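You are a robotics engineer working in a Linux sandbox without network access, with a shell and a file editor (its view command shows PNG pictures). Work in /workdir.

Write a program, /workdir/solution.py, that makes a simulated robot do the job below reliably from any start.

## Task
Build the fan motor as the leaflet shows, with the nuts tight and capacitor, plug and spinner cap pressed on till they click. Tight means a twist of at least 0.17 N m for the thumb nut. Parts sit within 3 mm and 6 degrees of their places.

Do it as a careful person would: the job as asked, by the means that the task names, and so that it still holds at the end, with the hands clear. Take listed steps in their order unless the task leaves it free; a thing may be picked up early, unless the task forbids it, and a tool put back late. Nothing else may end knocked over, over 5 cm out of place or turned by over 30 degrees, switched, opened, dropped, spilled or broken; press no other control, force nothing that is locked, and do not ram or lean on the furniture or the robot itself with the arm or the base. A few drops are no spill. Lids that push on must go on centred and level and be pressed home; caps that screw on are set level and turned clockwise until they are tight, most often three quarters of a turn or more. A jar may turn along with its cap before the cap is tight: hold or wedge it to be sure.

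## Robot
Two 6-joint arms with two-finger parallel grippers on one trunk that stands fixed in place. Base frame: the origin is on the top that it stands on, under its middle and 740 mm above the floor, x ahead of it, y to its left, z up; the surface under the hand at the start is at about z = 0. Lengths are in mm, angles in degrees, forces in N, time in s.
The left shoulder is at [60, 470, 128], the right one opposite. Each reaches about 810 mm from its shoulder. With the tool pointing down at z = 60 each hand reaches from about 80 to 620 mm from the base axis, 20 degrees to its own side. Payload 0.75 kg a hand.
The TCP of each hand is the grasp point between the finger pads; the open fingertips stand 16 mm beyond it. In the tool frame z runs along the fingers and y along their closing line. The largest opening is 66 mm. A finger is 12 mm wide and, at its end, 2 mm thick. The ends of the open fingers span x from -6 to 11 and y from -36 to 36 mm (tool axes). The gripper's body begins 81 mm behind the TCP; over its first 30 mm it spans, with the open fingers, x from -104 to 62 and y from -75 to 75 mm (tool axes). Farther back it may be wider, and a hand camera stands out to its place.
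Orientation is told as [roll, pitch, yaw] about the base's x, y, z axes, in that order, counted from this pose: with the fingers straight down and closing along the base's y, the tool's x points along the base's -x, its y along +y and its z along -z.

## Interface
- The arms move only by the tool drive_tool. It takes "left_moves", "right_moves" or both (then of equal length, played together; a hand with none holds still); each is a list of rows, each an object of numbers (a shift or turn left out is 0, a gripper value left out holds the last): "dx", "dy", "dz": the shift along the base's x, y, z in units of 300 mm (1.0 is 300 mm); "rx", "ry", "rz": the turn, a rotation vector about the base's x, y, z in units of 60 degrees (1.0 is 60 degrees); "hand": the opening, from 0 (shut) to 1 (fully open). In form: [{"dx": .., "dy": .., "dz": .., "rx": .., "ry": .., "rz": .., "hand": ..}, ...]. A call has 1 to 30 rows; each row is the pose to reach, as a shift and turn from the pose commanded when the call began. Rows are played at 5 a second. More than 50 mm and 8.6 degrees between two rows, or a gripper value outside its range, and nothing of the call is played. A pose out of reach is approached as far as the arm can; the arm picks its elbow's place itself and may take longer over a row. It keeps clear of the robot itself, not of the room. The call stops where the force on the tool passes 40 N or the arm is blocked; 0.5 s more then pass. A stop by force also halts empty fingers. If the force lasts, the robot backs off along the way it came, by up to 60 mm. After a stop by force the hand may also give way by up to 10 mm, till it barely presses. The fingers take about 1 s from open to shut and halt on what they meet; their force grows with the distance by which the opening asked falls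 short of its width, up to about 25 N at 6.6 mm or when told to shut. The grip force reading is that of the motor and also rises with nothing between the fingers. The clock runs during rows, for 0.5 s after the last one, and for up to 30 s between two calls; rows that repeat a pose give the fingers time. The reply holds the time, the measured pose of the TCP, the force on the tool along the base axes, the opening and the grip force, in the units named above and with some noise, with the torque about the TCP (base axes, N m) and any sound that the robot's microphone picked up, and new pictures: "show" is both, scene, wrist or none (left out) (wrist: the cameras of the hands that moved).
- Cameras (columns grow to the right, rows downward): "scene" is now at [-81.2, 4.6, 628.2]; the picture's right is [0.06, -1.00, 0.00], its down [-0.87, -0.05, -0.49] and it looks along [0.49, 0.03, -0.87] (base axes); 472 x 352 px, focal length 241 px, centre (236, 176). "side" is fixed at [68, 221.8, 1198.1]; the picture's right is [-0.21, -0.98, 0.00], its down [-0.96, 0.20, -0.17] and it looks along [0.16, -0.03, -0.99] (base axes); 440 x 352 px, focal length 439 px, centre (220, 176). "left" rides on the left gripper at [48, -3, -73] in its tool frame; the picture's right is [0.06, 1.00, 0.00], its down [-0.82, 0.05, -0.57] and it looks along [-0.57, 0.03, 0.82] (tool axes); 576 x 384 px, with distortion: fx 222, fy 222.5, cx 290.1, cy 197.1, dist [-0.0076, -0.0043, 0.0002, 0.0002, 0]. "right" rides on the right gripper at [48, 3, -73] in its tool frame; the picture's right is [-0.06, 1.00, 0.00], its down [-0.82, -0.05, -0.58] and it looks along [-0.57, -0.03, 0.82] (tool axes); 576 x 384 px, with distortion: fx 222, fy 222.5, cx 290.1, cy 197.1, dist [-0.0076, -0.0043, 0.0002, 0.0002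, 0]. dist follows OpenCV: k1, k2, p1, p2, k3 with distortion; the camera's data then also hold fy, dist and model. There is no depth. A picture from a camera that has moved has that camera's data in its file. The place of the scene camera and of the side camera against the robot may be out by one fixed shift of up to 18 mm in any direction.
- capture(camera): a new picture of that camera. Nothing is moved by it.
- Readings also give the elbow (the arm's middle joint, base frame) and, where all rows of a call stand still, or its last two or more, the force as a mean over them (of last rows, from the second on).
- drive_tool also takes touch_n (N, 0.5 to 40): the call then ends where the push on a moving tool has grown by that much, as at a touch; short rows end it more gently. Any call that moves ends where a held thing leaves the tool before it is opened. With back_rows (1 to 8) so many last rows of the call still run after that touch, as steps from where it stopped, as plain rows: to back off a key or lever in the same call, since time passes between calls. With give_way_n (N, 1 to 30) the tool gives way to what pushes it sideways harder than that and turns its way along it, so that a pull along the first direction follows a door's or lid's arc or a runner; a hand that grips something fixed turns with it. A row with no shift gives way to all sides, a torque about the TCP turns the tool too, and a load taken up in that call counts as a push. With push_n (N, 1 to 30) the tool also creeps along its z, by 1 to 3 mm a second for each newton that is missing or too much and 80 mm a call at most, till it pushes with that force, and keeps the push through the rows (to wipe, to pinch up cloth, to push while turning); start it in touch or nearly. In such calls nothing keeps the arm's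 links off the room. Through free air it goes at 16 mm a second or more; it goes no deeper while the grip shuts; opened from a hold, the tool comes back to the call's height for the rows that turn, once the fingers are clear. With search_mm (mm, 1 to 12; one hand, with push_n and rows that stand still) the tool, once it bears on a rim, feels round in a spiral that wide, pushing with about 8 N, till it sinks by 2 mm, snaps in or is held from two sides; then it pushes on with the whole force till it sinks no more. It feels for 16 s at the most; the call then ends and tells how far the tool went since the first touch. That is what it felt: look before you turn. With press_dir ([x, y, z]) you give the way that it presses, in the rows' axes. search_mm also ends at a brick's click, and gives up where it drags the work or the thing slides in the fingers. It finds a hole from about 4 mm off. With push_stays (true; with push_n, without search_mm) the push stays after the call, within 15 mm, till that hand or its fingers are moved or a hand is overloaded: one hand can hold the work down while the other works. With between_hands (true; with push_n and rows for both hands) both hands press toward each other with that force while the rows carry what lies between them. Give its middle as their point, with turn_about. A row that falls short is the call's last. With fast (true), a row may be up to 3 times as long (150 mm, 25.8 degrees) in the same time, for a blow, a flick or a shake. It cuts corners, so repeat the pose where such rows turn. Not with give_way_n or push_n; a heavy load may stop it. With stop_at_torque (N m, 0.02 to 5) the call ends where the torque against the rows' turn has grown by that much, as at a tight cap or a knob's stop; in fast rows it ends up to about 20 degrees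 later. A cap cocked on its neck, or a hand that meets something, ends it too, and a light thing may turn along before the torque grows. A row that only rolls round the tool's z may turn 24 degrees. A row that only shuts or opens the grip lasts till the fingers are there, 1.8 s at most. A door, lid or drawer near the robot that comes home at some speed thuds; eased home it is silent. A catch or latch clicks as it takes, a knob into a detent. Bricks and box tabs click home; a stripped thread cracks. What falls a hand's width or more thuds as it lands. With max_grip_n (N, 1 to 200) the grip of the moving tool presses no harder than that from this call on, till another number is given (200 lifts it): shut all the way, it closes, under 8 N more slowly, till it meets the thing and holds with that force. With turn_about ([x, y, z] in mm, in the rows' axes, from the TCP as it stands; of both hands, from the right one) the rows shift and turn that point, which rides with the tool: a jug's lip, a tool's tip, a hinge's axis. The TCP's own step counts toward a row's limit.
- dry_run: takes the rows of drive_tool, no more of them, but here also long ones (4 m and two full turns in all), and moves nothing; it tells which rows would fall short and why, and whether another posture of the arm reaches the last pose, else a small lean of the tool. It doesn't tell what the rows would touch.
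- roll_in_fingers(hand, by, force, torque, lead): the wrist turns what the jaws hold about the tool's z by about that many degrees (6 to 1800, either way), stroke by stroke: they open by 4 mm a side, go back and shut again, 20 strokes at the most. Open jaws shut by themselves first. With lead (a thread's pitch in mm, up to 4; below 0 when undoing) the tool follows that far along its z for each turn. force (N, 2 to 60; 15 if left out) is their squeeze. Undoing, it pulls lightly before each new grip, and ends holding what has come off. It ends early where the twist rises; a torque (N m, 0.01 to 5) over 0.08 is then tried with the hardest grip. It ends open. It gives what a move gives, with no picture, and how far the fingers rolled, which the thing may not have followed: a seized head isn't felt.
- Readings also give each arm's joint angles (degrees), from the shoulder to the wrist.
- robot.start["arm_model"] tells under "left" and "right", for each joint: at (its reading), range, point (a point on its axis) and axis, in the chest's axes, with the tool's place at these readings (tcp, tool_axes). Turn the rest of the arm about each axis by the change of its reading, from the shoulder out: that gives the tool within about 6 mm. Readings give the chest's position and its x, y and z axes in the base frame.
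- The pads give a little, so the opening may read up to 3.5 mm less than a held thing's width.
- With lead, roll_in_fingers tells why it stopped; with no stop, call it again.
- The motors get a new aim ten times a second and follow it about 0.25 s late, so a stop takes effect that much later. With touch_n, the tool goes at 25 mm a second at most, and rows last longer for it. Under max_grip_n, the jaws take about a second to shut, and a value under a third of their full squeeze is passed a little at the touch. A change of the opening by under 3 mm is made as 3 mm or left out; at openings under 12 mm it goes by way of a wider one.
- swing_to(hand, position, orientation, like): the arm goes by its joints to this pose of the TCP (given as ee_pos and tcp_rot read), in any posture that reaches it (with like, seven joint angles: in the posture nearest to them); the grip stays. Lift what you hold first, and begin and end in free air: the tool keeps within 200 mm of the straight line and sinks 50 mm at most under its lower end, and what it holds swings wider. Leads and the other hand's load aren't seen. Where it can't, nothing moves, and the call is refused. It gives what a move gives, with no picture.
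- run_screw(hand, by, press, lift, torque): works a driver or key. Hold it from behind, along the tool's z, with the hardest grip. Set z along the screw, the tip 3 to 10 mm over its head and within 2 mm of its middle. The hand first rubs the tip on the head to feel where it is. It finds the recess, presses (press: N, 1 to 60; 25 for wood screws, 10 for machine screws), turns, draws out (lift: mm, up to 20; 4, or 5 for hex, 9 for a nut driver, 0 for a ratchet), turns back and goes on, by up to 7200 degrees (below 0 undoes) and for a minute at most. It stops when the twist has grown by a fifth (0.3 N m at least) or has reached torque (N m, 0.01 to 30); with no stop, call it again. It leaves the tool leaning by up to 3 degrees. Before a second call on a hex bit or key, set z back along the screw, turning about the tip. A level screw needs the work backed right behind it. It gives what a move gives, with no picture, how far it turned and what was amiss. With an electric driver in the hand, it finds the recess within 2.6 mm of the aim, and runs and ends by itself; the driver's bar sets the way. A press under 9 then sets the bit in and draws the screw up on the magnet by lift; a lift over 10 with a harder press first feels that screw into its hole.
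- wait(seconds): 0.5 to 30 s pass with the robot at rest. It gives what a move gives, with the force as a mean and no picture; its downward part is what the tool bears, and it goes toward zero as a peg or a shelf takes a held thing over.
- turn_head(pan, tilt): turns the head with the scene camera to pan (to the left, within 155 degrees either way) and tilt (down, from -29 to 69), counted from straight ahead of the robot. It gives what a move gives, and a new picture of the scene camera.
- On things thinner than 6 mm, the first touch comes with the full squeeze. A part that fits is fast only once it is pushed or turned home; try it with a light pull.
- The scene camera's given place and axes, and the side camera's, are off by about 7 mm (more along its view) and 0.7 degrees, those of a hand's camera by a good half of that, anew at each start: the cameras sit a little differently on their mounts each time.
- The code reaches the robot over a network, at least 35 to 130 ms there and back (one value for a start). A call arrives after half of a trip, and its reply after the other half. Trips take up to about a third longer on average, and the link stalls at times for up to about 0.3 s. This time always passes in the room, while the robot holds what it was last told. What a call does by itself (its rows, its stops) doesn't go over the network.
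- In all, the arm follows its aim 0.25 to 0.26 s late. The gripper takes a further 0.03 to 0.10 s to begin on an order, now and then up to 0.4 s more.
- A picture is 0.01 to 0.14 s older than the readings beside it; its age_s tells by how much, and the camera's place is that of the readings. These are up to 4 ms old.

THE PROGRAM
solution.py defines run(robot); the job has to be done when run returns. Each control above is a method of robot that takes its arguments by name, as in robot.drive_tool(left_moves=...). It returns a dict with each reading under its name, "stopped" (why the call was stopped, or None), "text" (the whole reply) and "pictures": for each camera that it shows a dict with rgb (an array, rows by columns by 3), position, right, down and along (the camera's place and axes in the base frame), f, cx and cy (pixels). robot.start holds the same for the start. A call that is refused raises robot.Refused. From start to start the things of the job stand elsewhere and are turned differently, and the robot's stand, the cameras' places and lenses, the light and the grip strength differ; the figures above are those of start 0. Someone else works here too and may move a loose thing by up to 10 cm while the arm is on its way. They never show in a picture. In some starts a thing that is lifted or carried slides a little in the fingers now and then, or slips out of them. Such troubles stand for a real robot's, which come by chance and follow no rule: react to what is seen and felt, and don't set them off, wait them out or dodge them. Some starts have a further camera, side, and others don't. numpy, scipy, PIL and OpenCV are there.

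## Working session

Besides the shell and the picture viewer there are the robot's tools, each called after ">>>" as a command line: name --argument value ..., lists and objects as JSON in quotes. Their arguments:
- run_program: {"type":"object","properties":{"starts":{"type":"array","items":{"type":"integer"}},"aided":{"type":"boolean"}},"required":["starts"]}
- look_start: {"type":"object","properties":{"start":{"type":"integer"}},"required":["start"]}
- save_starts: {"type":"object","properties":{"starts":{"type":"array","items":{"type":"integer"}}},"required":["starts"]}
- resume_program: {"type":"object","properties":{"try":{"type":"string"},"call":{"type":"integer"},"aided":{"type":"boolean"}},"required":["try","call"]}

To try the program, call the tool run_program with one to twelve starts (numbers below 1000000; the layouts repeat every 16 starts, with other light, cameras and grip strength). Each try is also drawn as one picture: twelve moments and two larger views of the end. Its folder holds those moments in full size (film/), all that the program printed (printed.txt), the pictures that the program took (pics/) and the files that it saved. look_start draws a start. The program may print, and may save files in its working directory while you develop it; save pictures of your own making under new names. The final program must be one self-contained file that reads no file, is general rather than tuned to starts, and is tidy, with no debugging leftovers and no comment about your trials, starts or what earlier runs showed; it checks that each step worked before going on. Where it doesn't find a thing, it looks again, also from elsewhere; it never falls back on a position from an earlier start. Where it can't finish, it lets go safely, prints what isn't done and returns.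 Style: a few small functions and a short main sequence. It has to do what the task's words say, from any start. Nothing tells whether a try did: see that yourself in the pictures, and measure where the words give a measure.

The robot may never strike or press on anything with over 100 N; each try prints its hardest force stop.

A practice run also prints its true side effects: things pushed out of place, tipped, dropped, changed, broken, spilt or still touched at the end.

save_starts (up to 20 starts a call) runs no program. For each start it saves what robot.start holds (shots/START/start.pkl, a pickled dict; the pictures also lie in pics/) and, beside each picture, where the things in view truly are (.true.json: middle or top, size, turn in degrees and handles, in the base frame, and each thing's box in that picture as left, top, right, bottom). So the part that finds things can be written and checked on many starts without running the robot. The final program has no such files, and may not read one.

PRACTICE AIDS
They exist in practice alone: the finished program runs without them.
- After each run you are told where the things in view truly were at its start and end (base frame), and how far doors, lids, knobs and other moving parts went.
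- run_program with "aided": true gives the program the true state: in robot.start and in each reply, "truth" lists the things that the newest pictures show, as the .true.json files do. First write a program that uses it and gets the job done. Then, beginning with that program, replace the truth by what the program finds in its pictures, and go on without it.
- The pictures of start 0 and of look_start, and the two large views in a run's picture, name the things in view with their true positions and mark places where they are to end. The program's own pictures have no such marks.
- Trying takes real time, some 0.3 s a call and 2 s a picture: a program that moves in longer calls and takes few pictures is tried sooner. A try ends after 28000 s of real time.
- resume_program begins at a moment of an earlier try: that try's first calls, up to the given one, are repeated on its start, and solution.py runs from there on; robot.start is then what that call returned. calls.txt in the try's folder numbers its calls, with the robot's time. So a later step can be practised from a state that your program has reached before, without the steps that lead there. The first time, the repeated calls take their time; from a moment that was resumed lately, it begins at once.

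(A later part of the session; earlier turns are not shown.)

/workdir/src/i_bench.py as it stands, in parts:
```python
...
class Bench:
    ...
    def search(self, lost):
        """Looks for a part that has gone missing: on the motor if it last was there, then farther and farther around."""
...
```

```bash
cd /workdir; cat src/j_handle.py; grep -n -i -B1 -A14 "def pole" src/c_models.py
```

```text
# ---------------------------------------------------------------- picking up and putting down

SPARE_OPENINGS = np.array([SPARE_OPENING, 15, 22])


def swung(degrees, slide=0):
    """In the tool's axes, a turn about the line between the finger pads, and a slide along the fingers."""
    return shift(*PADS + slide * Z) @ turn(Y, degrees) @ shift(*-PADS)


def pick_costs(arm, kind, at, relief):
    """What it costs to take a part with each of its grips, and the pose, among those that look alike, to take it at."""
    grips = GRIPS[kind]
    table = costs(arm, (at @ kind.alike)[:, None] @ grips.holds, grips.widths + SPARE_OPENING, relief)
    strain = kind.mass * (max(np.linalg.norm((apply(at, kind.middle) - arm.shoulder)[:2]) - 560, 0) / 22) ** 2
    return table.min(axis=0) + grips.costs + strain, at @ kind.alike[table.argmin(axis=0)]


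def best_put(bench, arm, kind, holds, widths, extras, relief, near):
    """The best way to set a part down for the left hand from one of these holds, each with its extra cost: the
    whole cost, the hold's number and the part's pose. If it is laid on its side, standing it up is part of the cost."""
    def best(places, onward):
        table = costs(arm, places[:, None] @ holds, widths + SPARE_OPENING, relief) + onward[:, None] + extras
        place, hold = np.unravel_index(table.argmin(), table.shape)
        return table.min(), hold, places[place]

    rests, upright = resting(kind)
    spots, onward = free_spots({arm, bench.left}, relief, np.linalg.norm(apply(rests[0], kind.hull)[:, :2], axis=1).max(), near)
    places, onward = (spots[:, None] @ YAWS).reshape(-1, 1, 4, 4) @ rests, onward.repeat(len(YAWS))[:, None]
    stood = best(places[:, upright].reshape(-1, 4, 4), onward.repeat(upright.sum()))
    grips = Grips(*(column[GRIPS[kind].halfway] for column in GRIPS[kind]))
    if stood[0] < extras.min() + 5.5 or not len(grips.holds):
        return stood
    tables = np.array([costs(other, places[:, :, None] @ grips.holds, grips.widths + SPARE_OPENING, relief) for other in bench.arms])
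    standing = (tables + onward[..., None])[:, :, upright].min(axis=(1, 2), keepdims=True) + grips.costs
    onward = onward + 4 + (tables + standing).min(axis=(0, 3))
    kept = np.isfinite(onward) & ~upright & (relief.settle(kind, places)[..., 2, 3] < places[..., 2, 3] + 0.5)
    return min(stood, best(places[kept], onward[kept]), key=lambda put: put[0]) if kept.any() else stood


def refit(bench, part, view):
    """Updates a loose part from a close view; a part that doesn't show there is lost."""
    def tracked(at):
        rested = ground.settle(part.kind, at, 2 * part.leans)
        prior = stiffness((3, 3, mm), (degrees, degrees, 6), lever=at[:3, :3] @ part.kind.middle)
        return track(part.kind, view, rested if abs((rested - at)[2, 3]) < 3.5 else at, prior, bench.near(part.middle, part))

    ground, (mm, degrees) = bench.ground(), (1, 3) if part.leans else (0.5, 0.5)
    seen, *twins = [tracked(part.at @ twin) for twin in [np.eye(4), *part.kind.twins]]
    log('   refit', part.kind.name, 'q %.2f' % seen.quality, np.array([twin.quality for twin in twins]), difference(seen.at, part.at) * DEG)
    dump(view, [(part.kind, seen.at)], 'refit')
    twin = max(twins, key=lambda twin: twin.quality, default=seen)
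    if twin.quality > max(seen.quality + 0.12, LIKELY):
        part.at = twin.at
        raise Mishap(f'the {part.kind.name} lies the other way round')
    if seen.quality < (0.2 if np.linalg.norm(seen.middle - part.middle) < 4 else 0.42):
        bench.loose.remove(part)
        raise Mishap(f'the {part.kind.name} is no longer where it was', part)
    part.at = seen.at


def check_hold(bench, arm, view):
    """Measures how the part lies in the fingers, where it may have swung or slid: a little or, failing that, far.
    The rotor, when it is seen along its shaft, shows too little of its depth and must be tried at many angles."""
    load, endwise = arm.load, arm.load.kind is ROTOR and arm.gap < 15
    expected, slides = view.tool @ load.at, (0, -3.5, 3.5, -7, 7)
    prior = stiffness((1.5, 0.4, 0.1 if endwise else 1), (3, 5, 1.5), view.tool, apply(view.tool, PADS) - expected[:3, 3])
    foot = apply(expected, load.kind.hull)[:, 2].min()
    others = view.hand[:2] + [(kind, at) for kind, at in bench.near(expected[:3, 3]) if apply(at, kind.hull)[:, 2].max() > foot]
    stages = (((np.arange(-12, 13, 1.5), (0,)), ((0, -6, 6), (6, -6, -12, -20))) if endwise else
              (((0, -10, 10), slides), ((-22, 22, -36, 36), slides)))
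    fits = []
    for odds, stage in zip((1, 0.85), stages):
        for degrees, slide in itertools.product(*stage):
            fitted = fit(load.kind, [view], view.tool @ swung(degrees, slide) @ load.at, prior, others, masked=False)
            fits.append((odds * fitted.share * np.sqrt(fitted.length) * (1 - min(0.2, degrees ** 2 / 700 + abs(slide) / 20)), fitted))
        best = max(fits, key=lambda pair: pair[0])[1]
        if best.share > 0.3:
            break
    log('   hold', load.kind.name, 'gap %.1f len %.0f' % (arm.gap, best.length), np.array([best.share]), difference(inverse(view.tool) @ best.at, load.at) * DEG, off_truth(apply(best.at, load.kind.middle)))
    dump(view, [(load.kind, best.at)], 'hold', others)
    if best.share > 0.2:
        load.at = inverse(view.tool) @ best.at


def pick(bench, arm, part, hold, width):
    """Takes a loose part, with the tool at a pose given in the part's axes, and lifts it."""
    opening = roomy(arm, part.at @ hold, width + SPARE_OPENINGS, bench.relief(but=part))
    for _ in range(3):
        before = part.middle
        refit(bench, part, bench.look(arm, part.at @ hold @ shift(z=-APPROACH), opening=opening))
        if np.linalg.norm(part.middle - before) < 4:
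            break
    goal = part.at @ hold
    if not arm.feel(goal):
        arm.trim(goal, PADS, 0.9)
    log('   at grip', difference(inverse(goal) @ arm.tool, np.eye(4)) * DEG, 'push', arm.push)
    if np.linalg.norm((arm.tool - goal)[:3, 3]) < 4:
        arm.grip(0)
    log('   gripped gap %.1f (width %.1f) force %.1f' % (arm.gap, width, arm.reply[arm.side + '_finger_force']))
    if not 0.82 * width - 4 < arm.gap < width + 2:
        arm.shunned.append(goal)
        let_go(arm, opening)
        bench.loose.remove(part)
        raise Mishap(f'the fingers missed the {part.kind.name}', part)
    bench.loose.remove(part)
    at = inverse(arm.tool) @ part.at
    arm.load, arm.held_gap, arm.fetched_from = Part(part.kind, shift(y=-apply(at @ hold, PADS)[1]) @ at), arm.gap, part.at
    arm.move(shift(z=35) @ arm.tool, speed=60, show='wrist')
    check_hold(bench, arm, seen_by(arm))


def let_go(arm, opening):
    """Opens the hand and draws it back; gives the view from there."""
    arm.load = None
    arm.grip(max(opening, arm.gap))
    arm.move(arm.tool @ shift(z=-APPROACH), speed=70, show='wrist')
    return seen_by(arm)


def put_down(bench, arm):
    """Sets the part in a hand down on a free spot that the left hand reaches, or else where it came from. It may
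    come down a little askew, and right itself."""
    load, width, relief, askew = arm.load, arm.gap + 2, bench.relief(), np.array([0, -3, 3, -6, 6])
    holds = np.array([inverse(load.at) @ swung(degrees) for degrees in askew])
    cost, best, place = best_put(bench, arm, load.kind, holds, width, np.abs(askew) * (0.3 + load.kind.mass), relief, arm.tool[:3, 3] * [1, 1, 0])
    place = place if np.isfinite(cost) else arm.fetched_from
    log('  put', load.kind.name, 'cost', cost, 'at', place[:3, 3], 'axis', place[:3, 2])
    set_down(bench, arm, place, swung(askew[best]), roomy(arm, place @ holds[best], width + SPARE_OPENINGS, relief))


def set_down(bench, arm, place, swing, opening):
    load = arm.load
    check_hold(bench, arm, bench.look(arm, shift(z=18) @ place @ inverse(load.at) @ swing))
    goal = place @ inverse(load.at) @ swing
    arm.move(shift(z=5) @ goal, speed=50)
    for _ in range(2):
        arm.touch(shift(z=-8) @ goal, 6, 12)
        if (arm.tool - goal)[2, 3] < 3:
            break
    log('   down', difference(arm.tool @ load.at, place) * DEG, 'push', arm.push)
    part = Part(load.kind, shift(*(apply(arm.tool, load.middle) - apply(place, load.kind.middle))[:2]) @ place)
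    bench.loose.append(part)
    refit(bench, part, let_go(arm, opening))


# A plan gives its cost, the arm, the part, the pose to take it at, the grip, and whether it can then go straight in.
Plan = collections.namedtuple('Plan', 'cost arm part at grip direct')


def moving_plans(bench, part, relief):
    """For each arm, the best way to take a part and set it down elsewhere."""
    grips = GRIPS[part.kind]
    for arm in bench.arms:
        picking, poses = pick_costs(arm, part.kind, part.at, relief)
        some = np.union1d(np.argsort(picking)[:40], np.flatnonzero(grips.halfway | (grips.leans > 125)))
        some = some[np.isfinite(picking[some])]
        if len(some):
            cost, best, _ = best_put(bench, arm, part.kind, grips.holds[some], grips.widths[some], picking[some], relief, part.middle * [1, 1, 0])
            yield Plan(3 + cost, arm, part, poses[some[best]], some[best], False)


def best_plan(bench, parts, fitting):
    """The best way to get one of these parts nearer its place, given what it costs to fit it with each grip."""
    plans, reliefs = [], [bench.relief(but=part) for part in parts]
    for part, relief in zip(parts, reliefs):
        picking, poses = pick_costs(bench.left, part.kind, part.at, relief)
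        best = np.argmin(picking + fitting)
        plans.append(Plan(picking[best] + fitting[best], bench.left, part, poses[best], best, True))
    for part, relief in zip(parts, reliefs):
        if min(plan.cost for plan in plans) > 4 + 2 * (len(plans) > len(parts)):
            plans += moving_plans(bench, part, relief)
    log(' plans', np.array([plan.cost for plan in plans]))
    return min(plans, key=lambda plan: plan.cost)


def carry_out(bench, plan):
    grips, plan.part.at = GRIPS[plan.part.kind], plan.at
    log(' plan', plan.part.kind.name, plan.part.middle, 'direct' if plan.direct else 'move', plan.arm.side, 'cost %.1f lean %.0f width %.0f tool tilt %.0f' % (plan.cost, grips.leans[plan.grip], grips.widths[plan.grip], angle_between((plan.at @ grips.holds[plan.grip])[:3, 2], -Z)))
    pick(bench, plan.arm, plan.part, grips.holds[plan.grip], grips.widths[plan.grip])
    if not plan.direct:
        put_down(bench, plan.arm)


def fetch(bench, kind, place, lean):
    """Gets a part into the left hand, held so that it can go to its place with the hand leaning no more than so
    many degrees. A part that is out of reach or lies on its side is first set down nearer or upright."""
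    grips = GRIPS[kind]
    fitting = costs(bench.left, (place @ kind.alike)[:, None] @ grips.holds, grips.widths + 7, bench.relief()).min(axis=0)
    fitting = np.where(grips.leans <= lean, fitting + grips.leans / 12, np.inf)
    log(' fitting', fitting.min(), grips.leans[fitting.argmin()], grips.widths[fitting.argmin()], grips.costs[fitting.argmin()])
    if not np.isfinite(fitting.min()):
        raise Unfinished(f'the hand has no room to fit the {kind.name}')
    for _ in range(5):
        if not any(part.kind is kind for part in bench.loose):
            bench.take_inventory()
        parts = [part for part in bench.loose if part.kind is kind]
        if not parts:
            raise Unfinished(f'no {kind.name} was found')
        parts = [part for part in parts if part.overlaps(Part(kind, place))] or parts
        plan = best_plan(bench, parts, fitting - fitting.min())
        if not np.isfinite(plan.cost):
            bench.loose.remove(plan.part)
            raise Mishap(f'the hand has no room to take the {kind.name}', plan.part)
        carry_out(bench, plan)
        if plan.direct:
            return
    raise Mishap(f'the {kind.name} could not be brought within reach')
53-
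54:def pole_model(paint):
55-    """The dovetail points along x."""
56-    a = np.radians(np.linspace(-33.2, 33.2, 7))
57-    back, face = (np.c_[np.cos(a) * r - 32.6, np.sin(a) * r] for r in (25.9, 22.5))
58-    outer, inner = ([(x, 0), (x, top), (-x, top), (-x, 0)] for x, top in ((6.6, 51), (5.4, 49.8)))
59-    return (placed(strip(outer, inner, -13.8, 13.8, paint), turn(X, 90)) + box(-5.4, 5.4, -12, 12, 2.2, 47.8, 'copper')
60-            + prism(np.array([(6.6, -4.1), (13.9, -6.7), (13.9, 6.7), (6.6, 4.1)]), 11.4, 37.5, 'iron')
61-            + strip(back, face, 11.4, 37.5, 'iron'))
62-
63-
64-def rotor_model():
65-    body = [(5, 13), (19.15, 13), (19.15, 16), (20.6, 16), (20.6, 43), (19.15, 43), (19.15, 46), (5, 46)]
66-    shaft = [(5, 92.6), (4, 92.6), (4, 141), (3.7, 141.6), (3, 142), (0, 142)]
67-    return lathe([(0, 0), (5, 0), *body, *shaft], ['steel'] * 4 + ['iron'] * 3 + ['grey'] * 2 + ['steel'] * 6)
68-
```

```bash
cd /workdir; sed -n 166,216p runs/020_start76/dev.txt | grep -v "trim off" | cut -c1-220; sed -n 297,326p runs/020_start76/dev.txt | grep -v "trim off" | cut -c1-220; grep -n "red pole" runs/020_start76/dev.txt | head -12 | cut -c1-260
```

```text
[180 638s] STEP 3 red pole cpu 124
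[180 638s]  fitting 0.02862596207053777 0.0 13.2 0.0
[180 638s]  plans [ inf 12.5]
[180 638s]  plan red pole [ 134.26 -191.36   13.25] move right cost 12.5 lean 90 width 28 tool tilt 0
[184 658s]    refit red pole q 0.73 [0.54 0.74 0.5 ] [-2.08 -0.42  0.89 -0.11  0.32 -0.3 ]
[188 663s]    at grip [ 0.27 -0.74  0.83  0.41 -0.13  1.36] push -1.4
[189 665s]    gripped gap 26.2 (width 27.6) force 33.3
[190 666s]    hold red pole gap 26.2 len 557 [0.36] [-0.44 -0.05 -0.84  0.67 -1.91  0.78] TRUE [1.9 4.8 0. ] tilt 90
[190 666s]   put red pole cost 8.482478728923816 at [ 103.25 -112.08   13.77] axis [0.5  0.87 0.  ]
[192 677s]    hold red pole gap 26.0 len 556 [0.4] [ 0.11 -0.15  0.23  1.1   0.46  0.36] TRUE [-0.5  6.1  0.3] tilt 92
[195 682s]    down [ 1.1  -0.57  0.47  0.25  0.1  -0.34] push 0.2
[197 685s]    refit red pole q 0.71 [0.56 0.73 0.52] [ 0.31  0.2   0.18 -0.1   0.22  0.44]
[197 685s]  plans [ inf 5.88 6.22]
[197 685s]  plan red pole [117.38 -90.34  13.93] move left cost 5.9 lean 45 width 28 tool tilt 45
[202 709s]    refit red pole q 0.48 [0.28 0.55 0.36] [-1.05  0.53 -0.39  0.12 -0.02 -0.53]
[206 714s]    at grip [ 0.2   0.31 -0.52  0.81 -0.36  0.2 ] push -0.1
[207 716s]    gripped gap 26.0 (width 27.6) force 32.4
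[208 718s]    hold red pole gap 26.0 len 391 [0.29] [-0.7   0.27 -0.26  0.27 -0.17 -0.26] TRUE [ 0.   4.9 -0.3] tilt 90
[208 718s]   put red pole cost 1.5292246289568374 at [116.   216.06   0.  ] axis [0. 0. 1.]
[211 733s]    hold red pole gap 26.0 len 380 [0.31] [-0.61  0.11  0.54 -0.11 -0.63  0.31] TRUE [-1.3  5.4  0.9] tilt 180
[214 737s]    down [ 1.03 -1.68 -1.17 -0.15 -0.22  0.25] push -0.2
[216 740s]    refit red pole q 0.53 [0.35 0.61 0.43] [ 0.26  0.61 -0.57  0.43  0.15 -0.63]
[216 740s]  plans [0.25]
[216 740s]  plan red pole [117.25 214.8   24.93] direct left cost 0.3 lean 0 width 13 tool tilt 0
[218 747s]    refit red pole q 0.53 [0.28 0.59 0.44] [-1.45  0.09  0.81 -0.37 -0.09  0.61]
[222 752s]    at grip [-0.67  0.01  0.93 -0.05  0.75  0.65] push 0.1
[223 754s]    gripped gap 12.5 (width 13.2) force 33.5
[224 756s]    hold red pole gap 12.5 len 591 [0.31] [-0.11  0.53 -1.08 -0.07 -0.3   0.94] TRUE [ 0.5  5.5 -1.9] tilt 180
[226 765s]    hold red pole gap 12.5 len 584 [0.32] [-0.12  0.14 -0.52 -0.12 -0.96  0.05] TRUE [-0.1  5.6 -1. ] tilt 180
[226 765s]    base share 0.39 len 2197 [-0.   -0.33  0.91  0.12  0.12  0.01]
[226 765s]    guide stator yoke share 0.40 len 1185 [-0.2   0.28 -0.17 -0.17 -0.08  0.22] lean 0.1 TRUE [-0.6  4.4 -1.3] tilt 0
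[231 771s]   over rim 37.5 [-1.45 -0.64 38.69  0.96  0.07 -0.76] push -1.0
[232 772s]   dipped 37.5 [-3.02 -2.55 30.14  0.33  0.9  -0.96] push 1.0
[237 777s]   over rim 26.1 [-0.52 -0.98 28.72  0.57 -0.59 -0.54] push -2.0
[238 779s]   dipped 26.1 [-2.14 -2.85 23.77  0.13  0.02 -0.88] push 9.9
[240 781s]   sunk [-4.53 -4.3  23.56  0.14  0.02 -0.85] push -1.8
[301 862s]    hold red pole gap 12.5 len 590 [0.3] [ 0.04 -0.06 -0.23  0.05 -0.    0.03] TRUE [-0.8  4.8 -2.2] tilt 179
[301 862s]    base share 0.37 len 2325 [ 0.2  -0.37  0.66  0.13  0.16 -0.06]
[301 862s]    guide stator yoke share 0.37 len 1380 [ 0.    0.   -0.11  0.05  0.04 -0.03] lean 0.3 TRUE [-0.7  5.  -0.7] tilt 0
[302 865s]   mishap the red pole would not go in
[302 865s] MISHAP the red pole would not go in None
[302 865s]   put red pole cost 0.7863515527024576 at [182.03 234.05   0.  ] axis [0. 0. 1.]
[304 876s]    hold red pole gap 12.5 len 585 [0.3] [-0.18 -0.23  1.94  0.54  0.03 -0.78] TRUE [-0.8  5.4 -3.8] tilt 179
[309 882s]    down [ 0.89 -0.4   4.02 -0.06  0.18  0.16] push 1.3
[311 885s]    refit red pole q 0.61 [0.32 0.69 0.51] [-0.99  0.94  0.52 -0.29 -0.09 -0.94]
[311 885s]  fitting 0.1124714472889507 0.0 13.2 0.0
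[311 885s]  plans [0.03]
[311 885s]  plan red pole [181.95 234.69  26.02] direct left cost 0.0 lean 0 width 13 tool tilt 0
[312 888s]    refit red pole q 0.61 [0.34 0.67 0.5 ] [-0.21  0.38 -0.17 -0.03 -0.06  0.43]
[314 892s]    at grip [-0.37  0.4   0.36  0.18 -0.07  0.16] push 2.6
[315 893s]    gripped gap 12.5 (width 13.2) force 32.6
[316 895s]    hold red pole gap 12.5 len 616 [0.31] [ 0.43  0.41 -1.36  0.15 -0.24 -0.15] TRUE [ 0.   4.9 -1.3] tilt 180
[318 904s]    hold red pole gap 12.5 len 599 [0.3] [-0.04  0.35 -0.54 -0.42 -1.38 -0.18] TRUE [-0.8  5.3 -1.6] tilt 180
[318 904s]    base share 0.39 len 2212 [ 0.15 -0.26  0.66  0.14  0.11  0.02]
[318 904s]    guide stator yoke share 0.40 len 1271 [ 0.02 -0.03  0.09 -0.03 -0.08  0.  ] lean 0.2 TRUE [-0.6  4.9 -0.7] tilt 0
[323 910s]   over rim 37.5 [ 0.79  0.6  41.46  0.7  -0.07 -0.08] push -2.4
[324 912s]   dipped 37.5 [ 0.62 -0.16 32.2  -0.03  0.87 -0.11] push 0.7
[329 916s]   over rim 26.1 [ 1.2  -0.51 28.31  0.47 -0.49 -0.69] push -2.7
[330 918s]   dipped 26.1 [ 1.02 -0.96 24.57  0.2  -0.07 -0.76] push 6.1
15:[69 308s]   spot [213.  42.] red pole q 0.69 ev 149 [216.  44.  25.] t1; red pole q 0.64 ev 133 [216.  44.  25.] t0;
16:[69 308s]   spot [ 117. -186.] red pole q 0.78 ev 235 [ 134. -191.   13.] t90; red pole q 0.64 ev 158 [ 134. -191.   13.] t90;
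18:[69 308s]   spot [ 171. -189.] red pole q 0.77 ev 158 [ 134. -192.   14.] t91; red pole q 0.53 ev 65 [ 141. -191.   13.] t90;
20:[69 308s]   spot [201.  21.] red pole q 0.63 ev 129 [216.  44.  25.] t1; red pole q 0.58 ev 109 [216.  44.  25.] t0;
21:[69 308s]   spot [213.  66.] red pole q 0.68 ev 119 [216.  44.  25.] t1; red pole q 0.63 ev 106 [216.  44.  25.] t1;
47:[69 308s] red pole [ 134.26 -191.36   13.25] q 0.78 tilt 90
54:[69 308s] red pole [215.93  43.77  24.9 ] q 0.69 tilt 1
140:[157 592s] STEP 2 red pole cpu 120
143:[157 592s]  plan red pole [215.93  43.77  24.9 ] direct left cost 0.3 lean 0 width 13 tool tilt 1
144:[159 601s]    refit red pole q 0.52 [0.41 0.35 0.24] [ 0.14  0.27  0.43  0.33 -0.19 -0.32]
150:[165 610s]    hold red pole gap 12.5 len 591 [0.36] [-0.76 -0.34  0.17  0.92 -1.37  0.03] TRUE [-1.1  5.4  0.4] tilt 1
151:[167 620s]    hold red pole gap 12.5 len 558 [0.36] [ 0.02 -0.13  0.08  0.3   0.27 -0.43] TRUE [-0.2  5.   0.6] tilt 1
```

```bash
cd /workdir; sed -n 68,146p src/c_models.py | grep -n -i -E "twin|POLE|PLUG|CAPAC|class|def " ; grep -n -A32 "^class Kind" src/*.py | cut -d- -f3- | cut -c1-200; cat > tools/twins.py <<'E'
import re,sys,glob
import numpy as np
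name=sys.argv[1]
for f in sorted(sum([glob.glob(f'/workdir/runs/{r}_start*/dev.txt') for r in sys.argv[2:]],[])):
    out=[]
    for l in open(f):
        m=re.search(r'refit (.*?) q ([\d.]+) \[(.*?)\]',l)
        if 'STEP' in l and out and out[-1]!='|': out.append('|')
        if m and name in m.group(1):
            q=float(m.group(2)); t=np.array(m.group(3).split(),float)
            if len(t): out.append('%+d%s'%(round(100*(t.max()-q)),'abcdefgh'[t.argmax()]))
        if 'other way' in l and name in l: out.append('FLIP')
    print(f.split('/')[3][:3],f.split('/')[3][9:],' '.join(out))
E
python3 tools/twins.py pole 020
```

```text
3:def bearing_model():
8:def shield_model():
14:def nut_model():
18:def capacitor_model():
23:def impeller_model():
31:def cap_model():
35:def finger_corners(gap):
46:class Kind(Solid):
48:    its twins are the other half turns, which it may be mistaken for. It can rest with each of the given directions
51:    def __init__(self, name, skins, turns=1, flips=False, rests=(-Z,), spacing=1.5, mass=0.0, limp=()):
57:        self.twins = [p for p in (turn(Z, 180), over, over @ turn(Z, 180)) if not any(np.allclose(p, same) for same in self.alike)]
68:RED_POLE = Kind('red pole', pole_model('red'), rests=(-Z, Z, X, -X, Y, -Y))
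69:YELLOW_POLE = Kind('yellow pole', pole_model('yellow'), rests=(-Z, Z, X, -X, Y, -Y))
74:PLUG = Kind('plug', box(-11.85, 11.85, -5.75, 5.75, 0.15, 27.85, 'white'), 2, rests=(-Z, Z, X, Y),
76:CAPACITOR = Kind('capacitor', capacitor_model(), 2, rests=(-Z, Z, X, Y))
src/c_models.py:113:class Kind(Solid):
    """A kind of thing. It looks the same after so many turns about its axis, and some kinds upside down as well;
    its twins are the other half turns, which it may be mistaken for. It can rest with each of the given directions
    pointing down. A mass is given, in kg, where it matters. Limp skins show, but bear nothing."""

    def __init__(self, name, skins, turns=1, flips=False, rests=(-Z,), spacing=1.5, mass=0.0, limp=()):
        super().__init__([*skins, *limp], spacing)
        firm = Solid(skins, spacing) if limp else self
        self.name, self.round, self.mass, self.corners, self.middle = name, turns == ROUND, mass, firm.corners, firm.middle
        over = shift(*self.middle * Z) @ turn(X, 180) @ shift(*-self.middle * Z)
        self.alike = np.array([turn(Z, 360 * n / turns) @ p for p in (np.eye(4), over)[:1 + flips] for n in range(turns)])
        self.twins = [p for p in (turn(Z, 180), over, over @ turn(Z, 180)) if not any(np.allclose(p, same) for same in self.alike)]
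        self.downs, self.rests = np.array(rests), [onto(down, -Z) for down in rests]
        self.hull = np.r_[self.corners[ConvexHull(self.corners).vertices], firm.points[evenly(np.ones(len(firm.points)), 40)]]


ROUND = 24
BASE = Kind('base', base_model(), spacing=3)
BOARD = Kind('board', board_model(), spacing=3)
LEAFLET = Kind('leaflet', leaflet_model(), spacing=50)
BEARING = Kind('bearing', bearing_model(), ROUND, True, (-Z, X))
YOKE = Kind('stator yoke', yoke_model(), 4, True, spacing=2, mass=0.55)
RED_POLE = Kind('red pole', pole_model('red'), rests=(-Z, Z, X, -X, Y, -Y))
YELLOW_POLE = Kind('yellow pole', pole_model('yellow'), rests=(-Z, Z, X, -X, Y, -Y))
ROTOR = Kind('rotor', rotor_model(), ROUND, rests=(-Z, X), spacing=2, mass=0.45)
SPACER = Kind('spacer', tube(5.2, 9, 0, 14, 'brass'), ROUND, True, (-Z, X))
SHIELD = Kind('end shield', shield_model(), 4, rests=(-Z, Z), spacing=2)
NUT = Kind('thumb nut', nut_model(), ROUND, rests=(-Z, Z, X))
PLUG = Kind('plug', box(-11.85, 11.85, -5.75, 5.75, 0.15, 27.85, 'white'), 2, rests=(-Z, Z, X, Y),
            limp=loft(apply(LOOP, ring(1.2, 0, 12)), 'blue'))
CAPACITOR = Kind('capacitor', capacitor_model(), 2, rests=(-Z, Z, X, Y))
COLLAR = Kind('drive collar', tube(4.3, 10.9, 0, 10, 'black'), ROUND, True, (-Z, X))
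IMPELLER = Kind('impeller', impeller_model(), 3, True, spacing=3)
020 75 -23b | -14a -16a -19a | -23a | -16a |
020 76 -11a | +1b +2b +7b +8b +6b +8b +6b | -22a | -25a -21a -23a |
020 77 -19a | -24b -13a -14a | -22a | -14a -13a -18a |
020 78 -26a -18a -21a -18a -19a | -12b -12b -14a -21a -19b | -24a -18a -18a | -16a -14a -20a |
020 79 -21a -21a -23a -19b | -1b -10b -4a -6a -13b -17a -15a -9b -7b -23b | -26a -16a -16a -17a | -14b -13b -21a -24a -15a -16a |
020 80 -22a | -23a | -16a | -18a -20a -11a |
020 81 -13b | -15a -11a -20a | -19a | -25a -20a -16a |
020 82 -21b -18b -27a | -1a +21c FLIP -11b -13b -11b -20a -13a | -15a -24a -26b | -23a -22a -25b |
020 84 -22b | -20a -22a -11a | -14a -14a | -23a -18a -12a |
020 86 -24a -16a -21b -23a | -18a -19a -20b | -19a -19a | -16a |
020 87 -9a | -22a -24b -14b | -23a -17a -19a | -20a -16a -24b |
020 88 -22b | -16b | -15a -21a -20a |
```

```bash
cd /workdir; for k in plug capacitor nut cap rotor shield; do echo "== $k"; python3 tools/twins.py "$k" 020 | cut -c4-200; done 2>&1 | grep -v "^== cap$" | head -90; ls runs | cut -d_ -f1 | uniq | tail -8; python3 tools/twins.py pole 016 017 018 | cut -c1-220
```

```text
== plug
 75 -27b -14a -12a -14b -19a |
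 76 -31a -32a | -27a -30a -15a -20a -21a |
 77 -16b -31a -21a |
 78 -13a -25a -22a |
 79 -24a -22a -7b -24a -18b |
 80 -28b -36b -32a -43b -8a |
 81 -18b -27b -35a |
 82 -17b -13b -38a -13a -26a |
 84 -21a -21a -30b |
 86 -29a -31a -20b -16b -25b -31b |
 87 -37a -36a -20b -28b -24b |
 88 -27b -32b -24a -24a -23a |
== capacitor
 75 -39a -42a -39b -36b -19a |
 76 -45a -47a -34b -34a -21a |
 77 -38b -37a -44b -35b -6a |
 78 -24a -7a -22b -24b -22b |
 79 -37b -27a -8a |
 80 -26a -38b -8b |
 81 -42b -34a -15b -29b -3b |
 82 -25b -44b -16b -33b -3a |
 84 -42a -40b -9a +51b FLIP +23b FLIP +9b -20a -39b -12a |
 86 -44a -32a +0a |
 87 -38a -25a -21a -25a -7b |
 88 -29a -37a -24b -14b |
== nut
 75 -21a | -33b | -29a -32a -26a | -34b -36a -23b |
 76 -35a | -29a | -27b -32a -31a -36a | -26a -28a -23a |
 77 -27b | -33b | -28a -26a -29a | -24a -30a -31a |
 78 -35a | -33b | -31a -32b -27a | -29a -32a -27a |
 79 -26a | -31a | -30a | -38b -32a -30a |
 80 -26a | -26a | -16a | -29a -29a -24b |
 81 -29b | -31a -19a -20a | -30a -23b -24a | -33a -34b -24a |
 82 -33a | -35b -28b -26a | -31b -26a -27a | -39a -25a -19b -23a |
 84 -26b | -44a -31a -30a -28a | -23a -45a -30a | -38a -33a -26b |
 86 -29b -35b | -30a | -26a | -26b -32b -26a -34a | -34a -31b -35b |
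 87 -35a | -36a -36b -35a | -45b -34b -33a | -38a -38a -30b |
 88 -43a | -31b | -33b -30b -25a | -33b -30b -32a |
 75 -39a -42a -39b -36b -19a | -36b -44b -4b -52a -41a
 76 -45a -47a -34b -34a -21a | -45a -46a -44a
 77 -28b -50a | -38b -37a -44b -35b -6a | -37a
 78 -24a -7a -22b -24b -22b | -55a -51b -50a
 79 -58a -58a | -37b -27a -8a | -48a
 80 -26a -38b -8b | -38b -48b -46b
 81 -42b -34a -15b -29b -3b | -43b -45a -44b
 82 -25b -44b -16b -33b -3a | -43b -39b -43b
 84 -42a -40b -9a +51b FLIP +23b FLIP +9b -20a -39b -12a | -27a -37b
 86 -44a -32a +0a | -43a
 87 -38a -25a -21a -25a -7b | -64b -69b -50a
 88 -29a -37a -24b -14b | -55a -54a -46a
== rotor
 75 -22b -35b -72a |
 76 -49b -66a -64b |
 77 -64b -60a -61a |
 78 -56a -67b -66a |
 79 -50b -43a -53a -59a |
 80 -54a -57a -63a |
 81 -64b -65b -63b -62b |
 82 -60b -67b -65a |
 84 -62a -64b -60b |
 86 -52a -65a -64a |
 87 -18a -9a -54b -39a -58a -69a |
 88 -64a -66a -66a |
== shield
 75 -53a |
 76 -55b |
 77 -56a |
 78 -60a |
 79 -48b |
 80 -50b -46a |
 81 -47b |
 82 -58b |
 84 -49a |
 86 -54a |
 87 -56b |
 88 -58a |
012
014
015
016
017
018
019
020
016 0 
017 32 
018 45 -14a | -27b -27b -20b | -15a | -17a -23a |
018 46 -27a -15a -19a | -13a -14b -11a -24b -15a | -18a -22a -17a | -18a -12a -23a |
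018 47 -17a -17b -20b | -8a -10b +4b +6b FLIP -11a -5b -4a | -19a -15a -15a | -10b -16b -20a -18a -18a |
018 48 -22b | -20a | -23a | -18a -18a -13a |
018 49 -20a | -23a -14a -20a -14a | -18a | -25a -24a -18a |
018 50 -25b | -17b -16a -21b | -14a -15a -17a | -25b -15a -17a -19a |
018 52 -18a | -24a -24a -17a | -16a | -26a -19a -19a |
018 53 -18b | -26a -24a -28b | -12a -13a -21a | -17a -19a -17a |
018 55 -10a | -15b -13a -15a | -16a -17a -17a | -19a -17a -25b |
018 57 -25a | -19a | -22a | -12b -14b -28a -23a -20a |
018 58 -14a | -24a | -13a -19a -21a | -23a -25a -18a |
018 59 -17a | -14a -12b -20a | -22a | -17a |
```

```bash
cd /workdir; cat src/f_find.py | sed -n 1,135p; grep -n -E "refit red|other way|hold red|plan red" runs/018_start47/dev.txt | cut -c1-200 | sed -n 7,30p
```

```text
# ---------------------------------------------------------------- finding things

class Relief:
    """How high things stand over each spot of the table."""
    CELL, CORNER, SHAPE = 1.5, np.array([-150, -630]), np.array([600, 980])

    def __init__(self, things, heights=0):
        self.heights = np.zeros(self.SHAPE, np.float32)
        triangles = [solid.facing(at, at[:3, 3] + 1e6 * Z) for solid, at in things]
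        triangles = np.concatenate(triangles + [np.zeros((0, 3, 3))])
        corners = np.int32(((triangles[..., :2] - self.CORNER) / self.CELL - 0.5)[..., ::-1] * 16)
        tops = triangles[..., 2].max(axis=1)
        for index in tops.argsort():
            cv2.fillConvexPoly(self.heights, corners[index], tops[index], shift=4)
        self.heights, self.maps = np.maximum(self.heights, heights), {}

    def grown(self, margin):
        """The greatest height within a margin of each cell; the least one, for a margin below 0."""
        if margin not in self.maps:
            self.maps[margin] = (cv2.dilate if margin > 0 else cv2.erode)(self.heights, disc(abs(margin) / self.CELL))
        return self.maps[margin]

    def under(self, points, margin=0):
        return self.grown(margin)[self.cells(points)]

    def cells(self, points):
        return tuple(((points[..., n] - self.CORNER[n]) / self.CELL).astype(np.int32).clip(0, self.SHAPE[n] - 1) for n in (0, 1))

    def settle(self, kind, poses, free=0.0):
        """The poses, each raised or lowered till it lies within so many mm of resting."""
        points = apply(poses, kind.hull)
        low, high = (np.max(self.under(points, margin) - points[..., 2], axis=-1) for margin in (-3, 3 if free else -3))
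        return pose(poses[..., :3, :3], poses[..., :3, 3] + np.clip(0, low - free, high + free)[..., None] * Z)


def disc(radius):
    return cv2.getStructuringElement(cv2.MORPH_ELLIPSE, (2 * int(round(radius)) + 1,) * 2)


class Hints:
    """What the views agree on about a rectangle of the table, apart from the known things: where each paint is,
    and where anything at all stands."""
    LEVELS = (2, 12, 34)

    def __init__(self, views, known, low, high, step=3):
        self.step = step
        self.grid = np.stack(np.meshgrid(*map(np.arange, low, high, [step] * 2), 0, indexing='ij'), -1)[:, :, 0] * 1.0
        ground = Relief(known)
        floor = self.grid + ground.under(self.grid)[..., None].clip(0, 12) * Z
        usual = np.ones((len(PAINT),) + floor.shape[:2], np.float32)
        usual[:2], usual[PAINT['plate']] = 4, np.where(ground.under(self.grid, 3) == 10, 8, 0.3 if known else 4)
        masks = [view.without(known) for view in views]
        self.maps = np.array([self.agreement(views, masks, floor + level * Z, usual) for level in self.LEVELS])
        self.occupied = np.uint8(np.sum(self.maps[0] * (usual <= 1), axis=0) > 0.3)
        self.clear(np.linalg.norm(self.grid, axis=2) < 68)

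    def agreement(self, views, masks, points, usual):
        total, weights = np.zeros_like(usual), np.zeros_like(usual[0])
        for view, mask in zip(views, masks):
            pixels, rays = view.project(points), view.at[:3, 3] - points
            weight = view.sample(pixels, mask) * np.float32(rays[..., 2] * 250 / np.einsum('...i,...i', rays, rays)) ** 2
            seen = weight > 0.05
            density = paint_density(view.colours(view.sample(pixels)[seen])) * usual[:, seen]
            total[:, seen] += weight[seen] * np.sqrt(density / (density.sum(axis=0) + 2))
            weights[seen] += weight[seen]
        return (total / (weights + 0.05)) ** 2

    def clear(self, mask):
        self.maps[:, :, mask > 0], self.occupied[mask > 0] = 0, 0

    def forget(self, kind, at):
        self.clear(Relief([(kind, at)]).under(self.grid, 4.5))

    def blobs(self):
        """Where something stands that is more than a speck, where it is large, and the bulk of what is large."""
        some = cv2.morphologyEx(cv2.morphologyEx(self.occupied, cv2.MORPH_OPEN, disc(1)), cv2.MORPH_CLOSE, disc(2))
        _, labels, stats, _ = cv2.connectedComponentsWithStats(some)
        some, large = (some * (stats[labels, cv2.CC_STAT_AREA] * self.step ** 2 > area) for area in (450, 4000))
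        closed = cv2.morphologyEx(large, cv2.MORPH_CLOSE, disc(9 / self.step))
        return some, large, cv2.morphologyEx(closed, cv2.MORPH_OPEN, np.ones((60 // self.step | 1,) * 2))

    def leaflets(self):
        """The poses of the two leaflets, whose pale sheets hide the far side of the table."""
        pale = np.tensordot([(name in ('white', 'grey', 'steel')) - (name in ('table', 'wood')) for name in PAINT], self.maps[0], 1)
        grid, yaws, heat = np.mgrid[-80:81:self.step, -260:261:self.step, :1].T[0].swapaxes(0, 1), range(-6, 7, 2), []
        for yaw in yaws:
            behind, aside, _ = np.moveaxis(apply(turn(Z, -yaw), grid), -1, 0)
            kernel = np.where((behind > 0) & (np.abs(aside) < 212), 1.0 * (behind < 72), -0.5 * (np.abs(behind) < 32))
            heat.append(cv2.filter2D(pale, -1, kernel * self.step ** 2, borderType=cv2.BORDER_CONSTANT))
        heat = np.array(heat) * (np.abs(self.grid[..., 0] - 510) < 90)
        for _ in range(2):
            yaw, *cell = np.unravel_index(heat.argmax(), heat.shape)
            DBG.append(heat.max())
            if heat.max() > 1500:
                yield shift(*self.grid[tuple(cell)] - 4 * X) @ turn(Z, yaws[yaw])
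            heat *= np.abs(self.grid[..., 1] - self.grid[tuple(cell)][1]) > 420

    def heights(self):
        """A guess at the height of unknown things, as for a Relief. Beyond both sides anything may stand."""
        some, large, _ = self.blobs()
        inward = cv2.distanceTransform(cv2.morphologyEx(large, cv2.MORPH_CLOSE, disc(5)), cv2.DIST_L2, 3) * self.step
        beside_arm = np.hypot(self.grid[..., 0], np.abs(self.grid[..., 1]) - 470) < 240
        heights = np.maximum(some * 40.0, (inward > 0) * (60 + 3 * inward).clip(0, np.where(beside_arm, 130, 280)))
        heights[:, [0, -1]] = 180
        scale, corner = self.step / Relief.CELL, (self.grid[0, 0, :2] - Relief.CORNER) / Relief.CELL - 0.5
        return cv2.warpAffine(np.float32(heights), np.c_[scale * np.eye(2), corner[::-1]], tuple(Relief.SHAPE[::-1]),
                              flags=cv2.INTER_NEAREST, borderMode=cv2.BORDER_REPLICATE)

    def spots(self, paints, inner, outer):
        """Places with these paints in a ring around them and little beside it, the likeliest first."""
        rim = max(12, (outer - inner) // 3)
        radius = self.step * np.hypot(*np.indices(disc((outer + rim) / self.step).shape) - round((outer + rim) / self.step))
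        band, beside = (inner <= radius) & (radius <= outer), (inner - rim < radius) & (radius < outer + rim)
        kernel = band / band.sum() - 0.6 * (beside & ~band) / (beside & ~band).sum()
        _, large, bulk = self.blobs()
        allowed = (1 - 0.5 * large * (outer < 30)) * (1 - cv2.dilate(bulk, disc(4)) * (outer < 30))
        while True:
            heat = self.maps[:, [PAINT[name] for name in paints]].sum(axis=1).max(axis=0)
            heat = cv2.filter2D(heat, -1, kernel, borderType=cv2.BORDER_REPLICATE) * allowed
            if heat.max() < 0.03:
                return
            spot = self.grid[np.unravel_index(heat.argmax(), heat.shape)]
            allowed[np.linalg.norm(self.grid - spot, axis=2) < outer + 6] = 0
            yield spot


def best_views(views, spot, radius, count):
    """The views that show a spot largest and freest, from differing directions; the best comes last."""
    around = spot + radius * 0.7 * DIRECTIONS[::7]
    rays = np.array([view.at[:3, 3] - spot for view in views])
    merit = np.array([view.shows(around).mean() for view in views]) ** 2 / np.linalg.norm(rays, axis=1)
    chosen, least = [], max(merit.max() / 5, 1e-4)
    while len(chosen) < count and merit.max() > least:
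132:[140 500s]    refit red pole q 0.64 [0.4  0.44 0.33] [-0.21  2.52  0.5  -0.06  0.14  0.79]
137:[145 508s]    hold red pole gap 12.7 len 566 [0.37] [-0.68  0.55  0.12 -0.08 -0.82 -0.38] TRUE [ 3.  -1.4  0.9] tilt 0
138:[147 518s]    hold red pole gap 12.7 len 567 [0.48] [ 0.14  0.04  0.11  0.    0.31 -0.19] TRUE [ 5.4 -4.   0. ] tilt 1
157:[160 535s]  plan red pole [458.65  68.16  14.01] move left cost 11.6 lean 112 width 13 tool tilt 22
158:[163 550s]    refit red pole q 0.74 [0.66 0.65 0.63] [-0.48 -0.49  0.01  0.04 -0.09 -0.02]
168:[173 572s]  plan red pole [459.    69.7   13.76] move left cost 11.7 lean 120 width 13 tool tilt 30
169:[175 583s]    refit red pole q 0.66 [0.52 0.56 0.54] [-0.83  0.84  0.46 -0.09  0.17  0.27]
179:[186 609s]  plan red pole [459.29  73.72  13.83] move left cost 11.6 lean 82 width 13 tool tilt 7
180:[187 618s]    refit red pole q 0.66 [0.63 0.7  0.64] [-0.56  0.3   0.12  0.23  0.05 -0.06]
186:[198 631s]    hold red pole gap 12.7 len 1236 [0.26] [-1.05 -0.1   9.23  3.25 -2.21  0.93] TRUE [ 7.4 -4.7  7.4] tilt 91
188:[200 644s]    hold red pole gap 12.7 len 1439 [0.25] [-0.95  0.44  1.79 -0.35 -2.93  0.7 ] TRUE [ 7.4 -3.   8.3] tilt 88
190:[205 652s]    refit red pole q 0.69 [0.6  0.75 0.66] [-0.18 -0.36 -0.27  0.58 -0.07  1.11]
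191:[205 652s] MISHAP the red pole lies the other way round None
194:[205 652s]  plan red pole [334.72  47.76  26.21] move left cost 9.6 lean 90 width 13 tool tilt 1
195:[207 663s]    refit red pole q 0.79 [0.68 0.68 0.63] [-0.17  0.29 -0.51  0.26 -0.06 -0.27]
204:[215 680s]  plan red pole [334.84  48.64  25.72] move left cost 9.9 lean 90 width 13 tool tilt 1
205:[217 694s]    refit red pole q 0.88 [0.78 0.83 0.69] [-0.89  0.8   0.64  0.45 -0.28  0.15]
215:[226 712s]  plan red pole [335.07  50.04  26.44] move left cost 10.5 lean 112 width 13 tool tilt 23
216:[228 724s]    refit red pole q 0.67 [0.63 0.63 0.59] [ 0.79 -0.69 -0.15  0.01  0.02 -0.12]
```

```bash
cd /workdir; cat src/e_view.py | sed -n 1,150p; cat tools/ds.py
```

```text
# ---------------------------------------------------------------- pictures

PAINT_MEANS, PAINT_SPREADS = np.split(np.array(list(COLOURS.values()), np.float32), 2, axis=1)
TO_COLOUR = np.array([[1 / 3, -0.56, 0.83], [1 / 3, -0.27, -1.39], [1 / 3, 0.83, 0.56]], np.float32)


def likeness(colours, paints):
    """From 0 to 1, how well colours agree with paints."""
    off = (colours - PAINT_MEANS[paints]) / PAINT_SPREADS[paints]
    return (1 + np.einsum('...i,...i', off, off) / 9) ** -4


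def paint_density(colours):
    """How likely each paint is to show these colours, with the paints along the first axis."""
    paints = np.arange(len(PAINT)).reshape((-1,) + (1,) * (colours.ndim - 1))
    return likeness(colours, paints) / PAINT_SPREADS.prod(axis=1)[paints]


def lens(focal, x, y, fy=None):
    return np.array([(focal, 0, x), (0, fy or focal, y), (0, 0, 1.0)])


class View:
    """A hand camera's picture, with the camera's pose and the part of the picture that the hand leaves free."""

    def __init__(self, arm, picture):
        self.arm, self.read, self.gap = arm, arm.joints - arm.offsets, arm.gap
        self.lens = lens(picture['f'], picture['cx'], picture['cy'], picture.get('fy'))
        rgb = np.ascontiguousarray(picture['rgb'])
        self.image = cv2.GaussianBlur(cv2.undistort(rgb, self.lens, np.float64(picture.get('dist', [0] * 5))), (0, 0), 0.5)
        self.place()
        self.table = self.table_colour(arm.white)

    def place(self):
        self.tool = self.arm.chain(self.read + self.arm.offsets)[0]
        self.at = self.tool @ self.arm.mount
        self.free = np.ones(self.image.shape[:2], np.uint8)
        for finger in finger_corners(self.gap):
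            pixels = np.rint(self.project(apply(self.tool, finger))).astype(np.int32)
            cv2.fillConvexPoly(self.free, cv2.convexHull(pixels), 0)
        self.free = cv2.erode(self.free, np.ones((7, 7), np.uint8), borderValue=0)

    @property
    def hand(self):
        """The fingers and what they hold, as pairs of solid and pose."""
        fingers = [(FINGER, self.tool @ np.diag([1, side, 1, 1]) @ shift(y=self.gap / 2)) for side in (1, -1)]
        return fingers + [(self.arm.load.kind, self.tool @ self.arm.load.at)] if self.arm.load else fingers

    def without(self, things):
        """The free part of the picture, less what shows things higher than the board."""
        mask = self.free.copy()
        for solid, at in things:
            triangles = solid.facing(at, self.at[:3, 3])
            triangles = triangles[(triangles[..., 2].max(axis=1) > 12.5) | (solid not in (BASE, BOARD))]
            for corners in np.rint(self.project(triangles).clip(-3000, 3000)).astype(np.int32):
                cv2.fillConvexPoly(mask, corners, 0)
        return cv2.erode(mask, None)

    def table_colour(self, white):
        """The commonest colour at the table's level is the table's; a hue known before narrows the choice."""
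        below = self.at[:3, 3] * [1, 1, 0] + np.mgrid[-200:200:5, -200:200:5, :1].reshape(3, -1).T
        below = below[self.shows(below) & (below[:, 0] > 50) & (below[:, 0] < 500)]
        colours = np.log(self.sample(self.project(np.r_[below, [self.at[:3, 3]]])[None])[0] + np.float32(10)) @ TO_COLOUR
        near = np.abs(colours[:, 1] + 0.375) < 0.275 if white is None else np.linalg.norm(colours[:, 1:] - white[1:], axis=1) < 0.08
        return np.float32(np.median(colours[near] if near.sum() > 50 else colours if white is None else [white], axis=0))

    def colours(self, rgb):
        return np.log(rgb + np.float32(10)) @ TO_COLOUR - self.table

    def mean_colour(self, points):
        return self.colours(self.sample(self.project(points)[None])[0]).mean(axis=0)

    def project(self, points):
        pixels = apply(inverse(self.at), points) @ self.lens.T
        return pixels[..., :2] / np.maximum(pixels[..., 2:], 1e-3)

    def sample(self, pixels, image=None):
        """The picture, or a map of the same size, at pixels given as rows by columns by 2."""
        pixels = pixels.clip(-9, 9999).astype(np.float32)
        return cv2.remap(self.image if image is None else image, pixels, None, cv2.INTER_LINEAR)

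    def shows(self, points):
        return self.sample(self.project(points)[None], self.free)[0] > 0 if len(points) else np.zeros(0, bool)

    def outline(self, solid, at, others=(), masked=True):
        index, paints = solid.outline(at, self.at, others)
        points = apply(at, solid.points[index])
        seen = self.shows(points) if masked else np.all(np.abs(self.project(points) / self.lens[:2, 2] - 1) < 0.93, axis=1)
        return index[seen], paints[seen]

    def contrast(self, solid, at):
        """Above 0 where the picture is lighter at a solid's light paints than at its dark ones."""
        eye = self.at[:3, 3]
        areas = np.sum(solid.areas * unit(apply(inverse(at), eye) - solid.triangles[:, 0]), axis=1).clip(0)
        points, which = solid.scatter(areas / (np.bincount(solid.paints, areas)[solid.paints] + 20), 400)
        points = apply(at, points)
        seen = self.shows(points) & ~hidden(points, solid.facing(at, eye), self.at)
        expected = PAINT_MEANS[solid.paints[which], 0]
        lightness = self.colours(self.sample(self.project(points)[None])[0])[:, 0]
        return np.sum((expected - np.sum(expected * seen) / max(seen.sum(), 1)) * lightness * seen) / (seen.sum() + 3)

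    def lines(self, points, tangents):
        """Where pieces of edge lie in the picture, the direction to their left, and their length."""
        pixels = self.project(points)
        along = self.project(points + tangents) - pixels
        return pixels, unit(along)[:, ::-1] * [1, -1], np.linalg.norm(along, axis=1)

    def match(self, pixels, normals, paints, spread):
        """How far to its left each piece of edge is found in the picture, and from 0 to 1 how surely."""
        taps = np.arange(-np.ceil(2.5 * spread) - 2, np.ceil(2.5 * spread) + 2.1, 0.5, dtype=np.float32)
        across = pixels[:, None] + taps[:, None] * normals[:, None]
        beside = 0.8 * normals[:, None, ::-1] * [1, -1]
        profile = (self.sample(across + beside).astype(np.float32) + self.sample(across - beside)) / 2
        slope = profile[:, 5:-1] - profile[:, 1:-5]
        slope = np.sqrt(np.einsum('...i,...i', slope, slope) / 12)
        before, here, after = slope[:, :-2], slope[:, 1:-1], slope[:, 2:]
        row, tap = np.nonzero((here > before) & (here >= after))
        before, here, after = before[row, tap], here[row, tap], after[row, tap]
        offset = taps[tap + 4] + 0.25 * (before - after) / (before - 2 * here + after)
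        weight = here ** 2 / (here ** 2 + 16) * np.exp(-0.5 * (offset / spread) ** 2)
        for paint, side in ((paints[row, 0], tap + 7), (paints[row, 1], tap + 1)):
            weight *= np.where(paint < 0, 1, 0.4 + 0.6 * np.sqrt(likeness(self.colours(profile[row, side]), paint)))
        best, order = np.zeros((2, len(pixels))), weight.argsort()
        best[:, row[order]] = offset[order], weight[order]
        return best

    def equations(self, solid, at, outline, spread):
        """The normal equations for the step that nudges a solid onto its edges, and the length of edge that was
        found and that was sought."""
        index, paints = outline
        if not len(index):
            return np.zeros((6, 6)), np.zeros(6), np.zeros(2)
        points = apply(at, solid.points[index])
        pixels, normals, length = self.lines(points, solid.tangents[index] @ at[:3, :3].T)
        offset, weight = self.match(pixels, normals, paints, spread)
        local = apply(inverse(self.at), points)
        pull = normals * self.lens[0, 0] / local[:, 2:]
        pull = np.c_[pull, -np.sum(pull * local[:, :2], axis=1) / local[:, 2]] @ self.at[:3, :3].T
        slopes = np.c_[pull, np.cross(points - at[:3, 3], pull)]
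        weighted = slopes.T * weight * length.clip(0, 3) / (3 * spread ** 2)
        return weighted @ slopes, weighted @ offset, np.array([weight @ length, length.sum()])


Fit = collections.namedtuple('Fit', 'at information share length')


def fit(solid, views, expected, prior, others=(), spreads=(2.5, 2, 1.5, 1.2, 1, 0.8, 0.8), start=None, masked=True):
    """Fits a solid to its edges. Gives its pose as the last view has it (the views' places disagree a little),
# montage of dump pictures by call number: ds.py RUN START lo hi [tags regex] [cols] [scale]
import sys,re,glob,cv2,numpy as np
sys.path.insert(0,'/workdir/tools'); from mont import mont
def dumps(run,st):
    L=[l for l in open(f'/workdir/runs/{run}_start{st}/dev.txt') if re.search(r'\]\s+(base share|guide |SEEN|refit|hold )',l)]
    F=sorted(glob.glob(f'/workdir/runs/{run}_start{st}/d_*.jpg'),key=lambda f:int(f.split('/')[-1].split('_')[1]))
    return [(int(l[1:].split()[0]),f,l) for l,f in zip(L,F)]
if __name__=='__main__':
    run,st,lo,hi=sys.argv[1:5]; tags=sys.argv[5] if len(sys.argv)>5 else '.'; cols=int(sys.argv[6]) if len(sys.argv)>6 else 4; sc=float(sys.argv[7]) if len(sys.argv)>7 else 1
    F=[f for n,f,l in dumps(run,st) if int(lo)<=n<=int(hi) and re.search(tags,f.split('/')[-1])][:24]
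    mont(F,'/workdir/view/m.png',cols,sc,labels=['']*len(F)); print(len(F))
```

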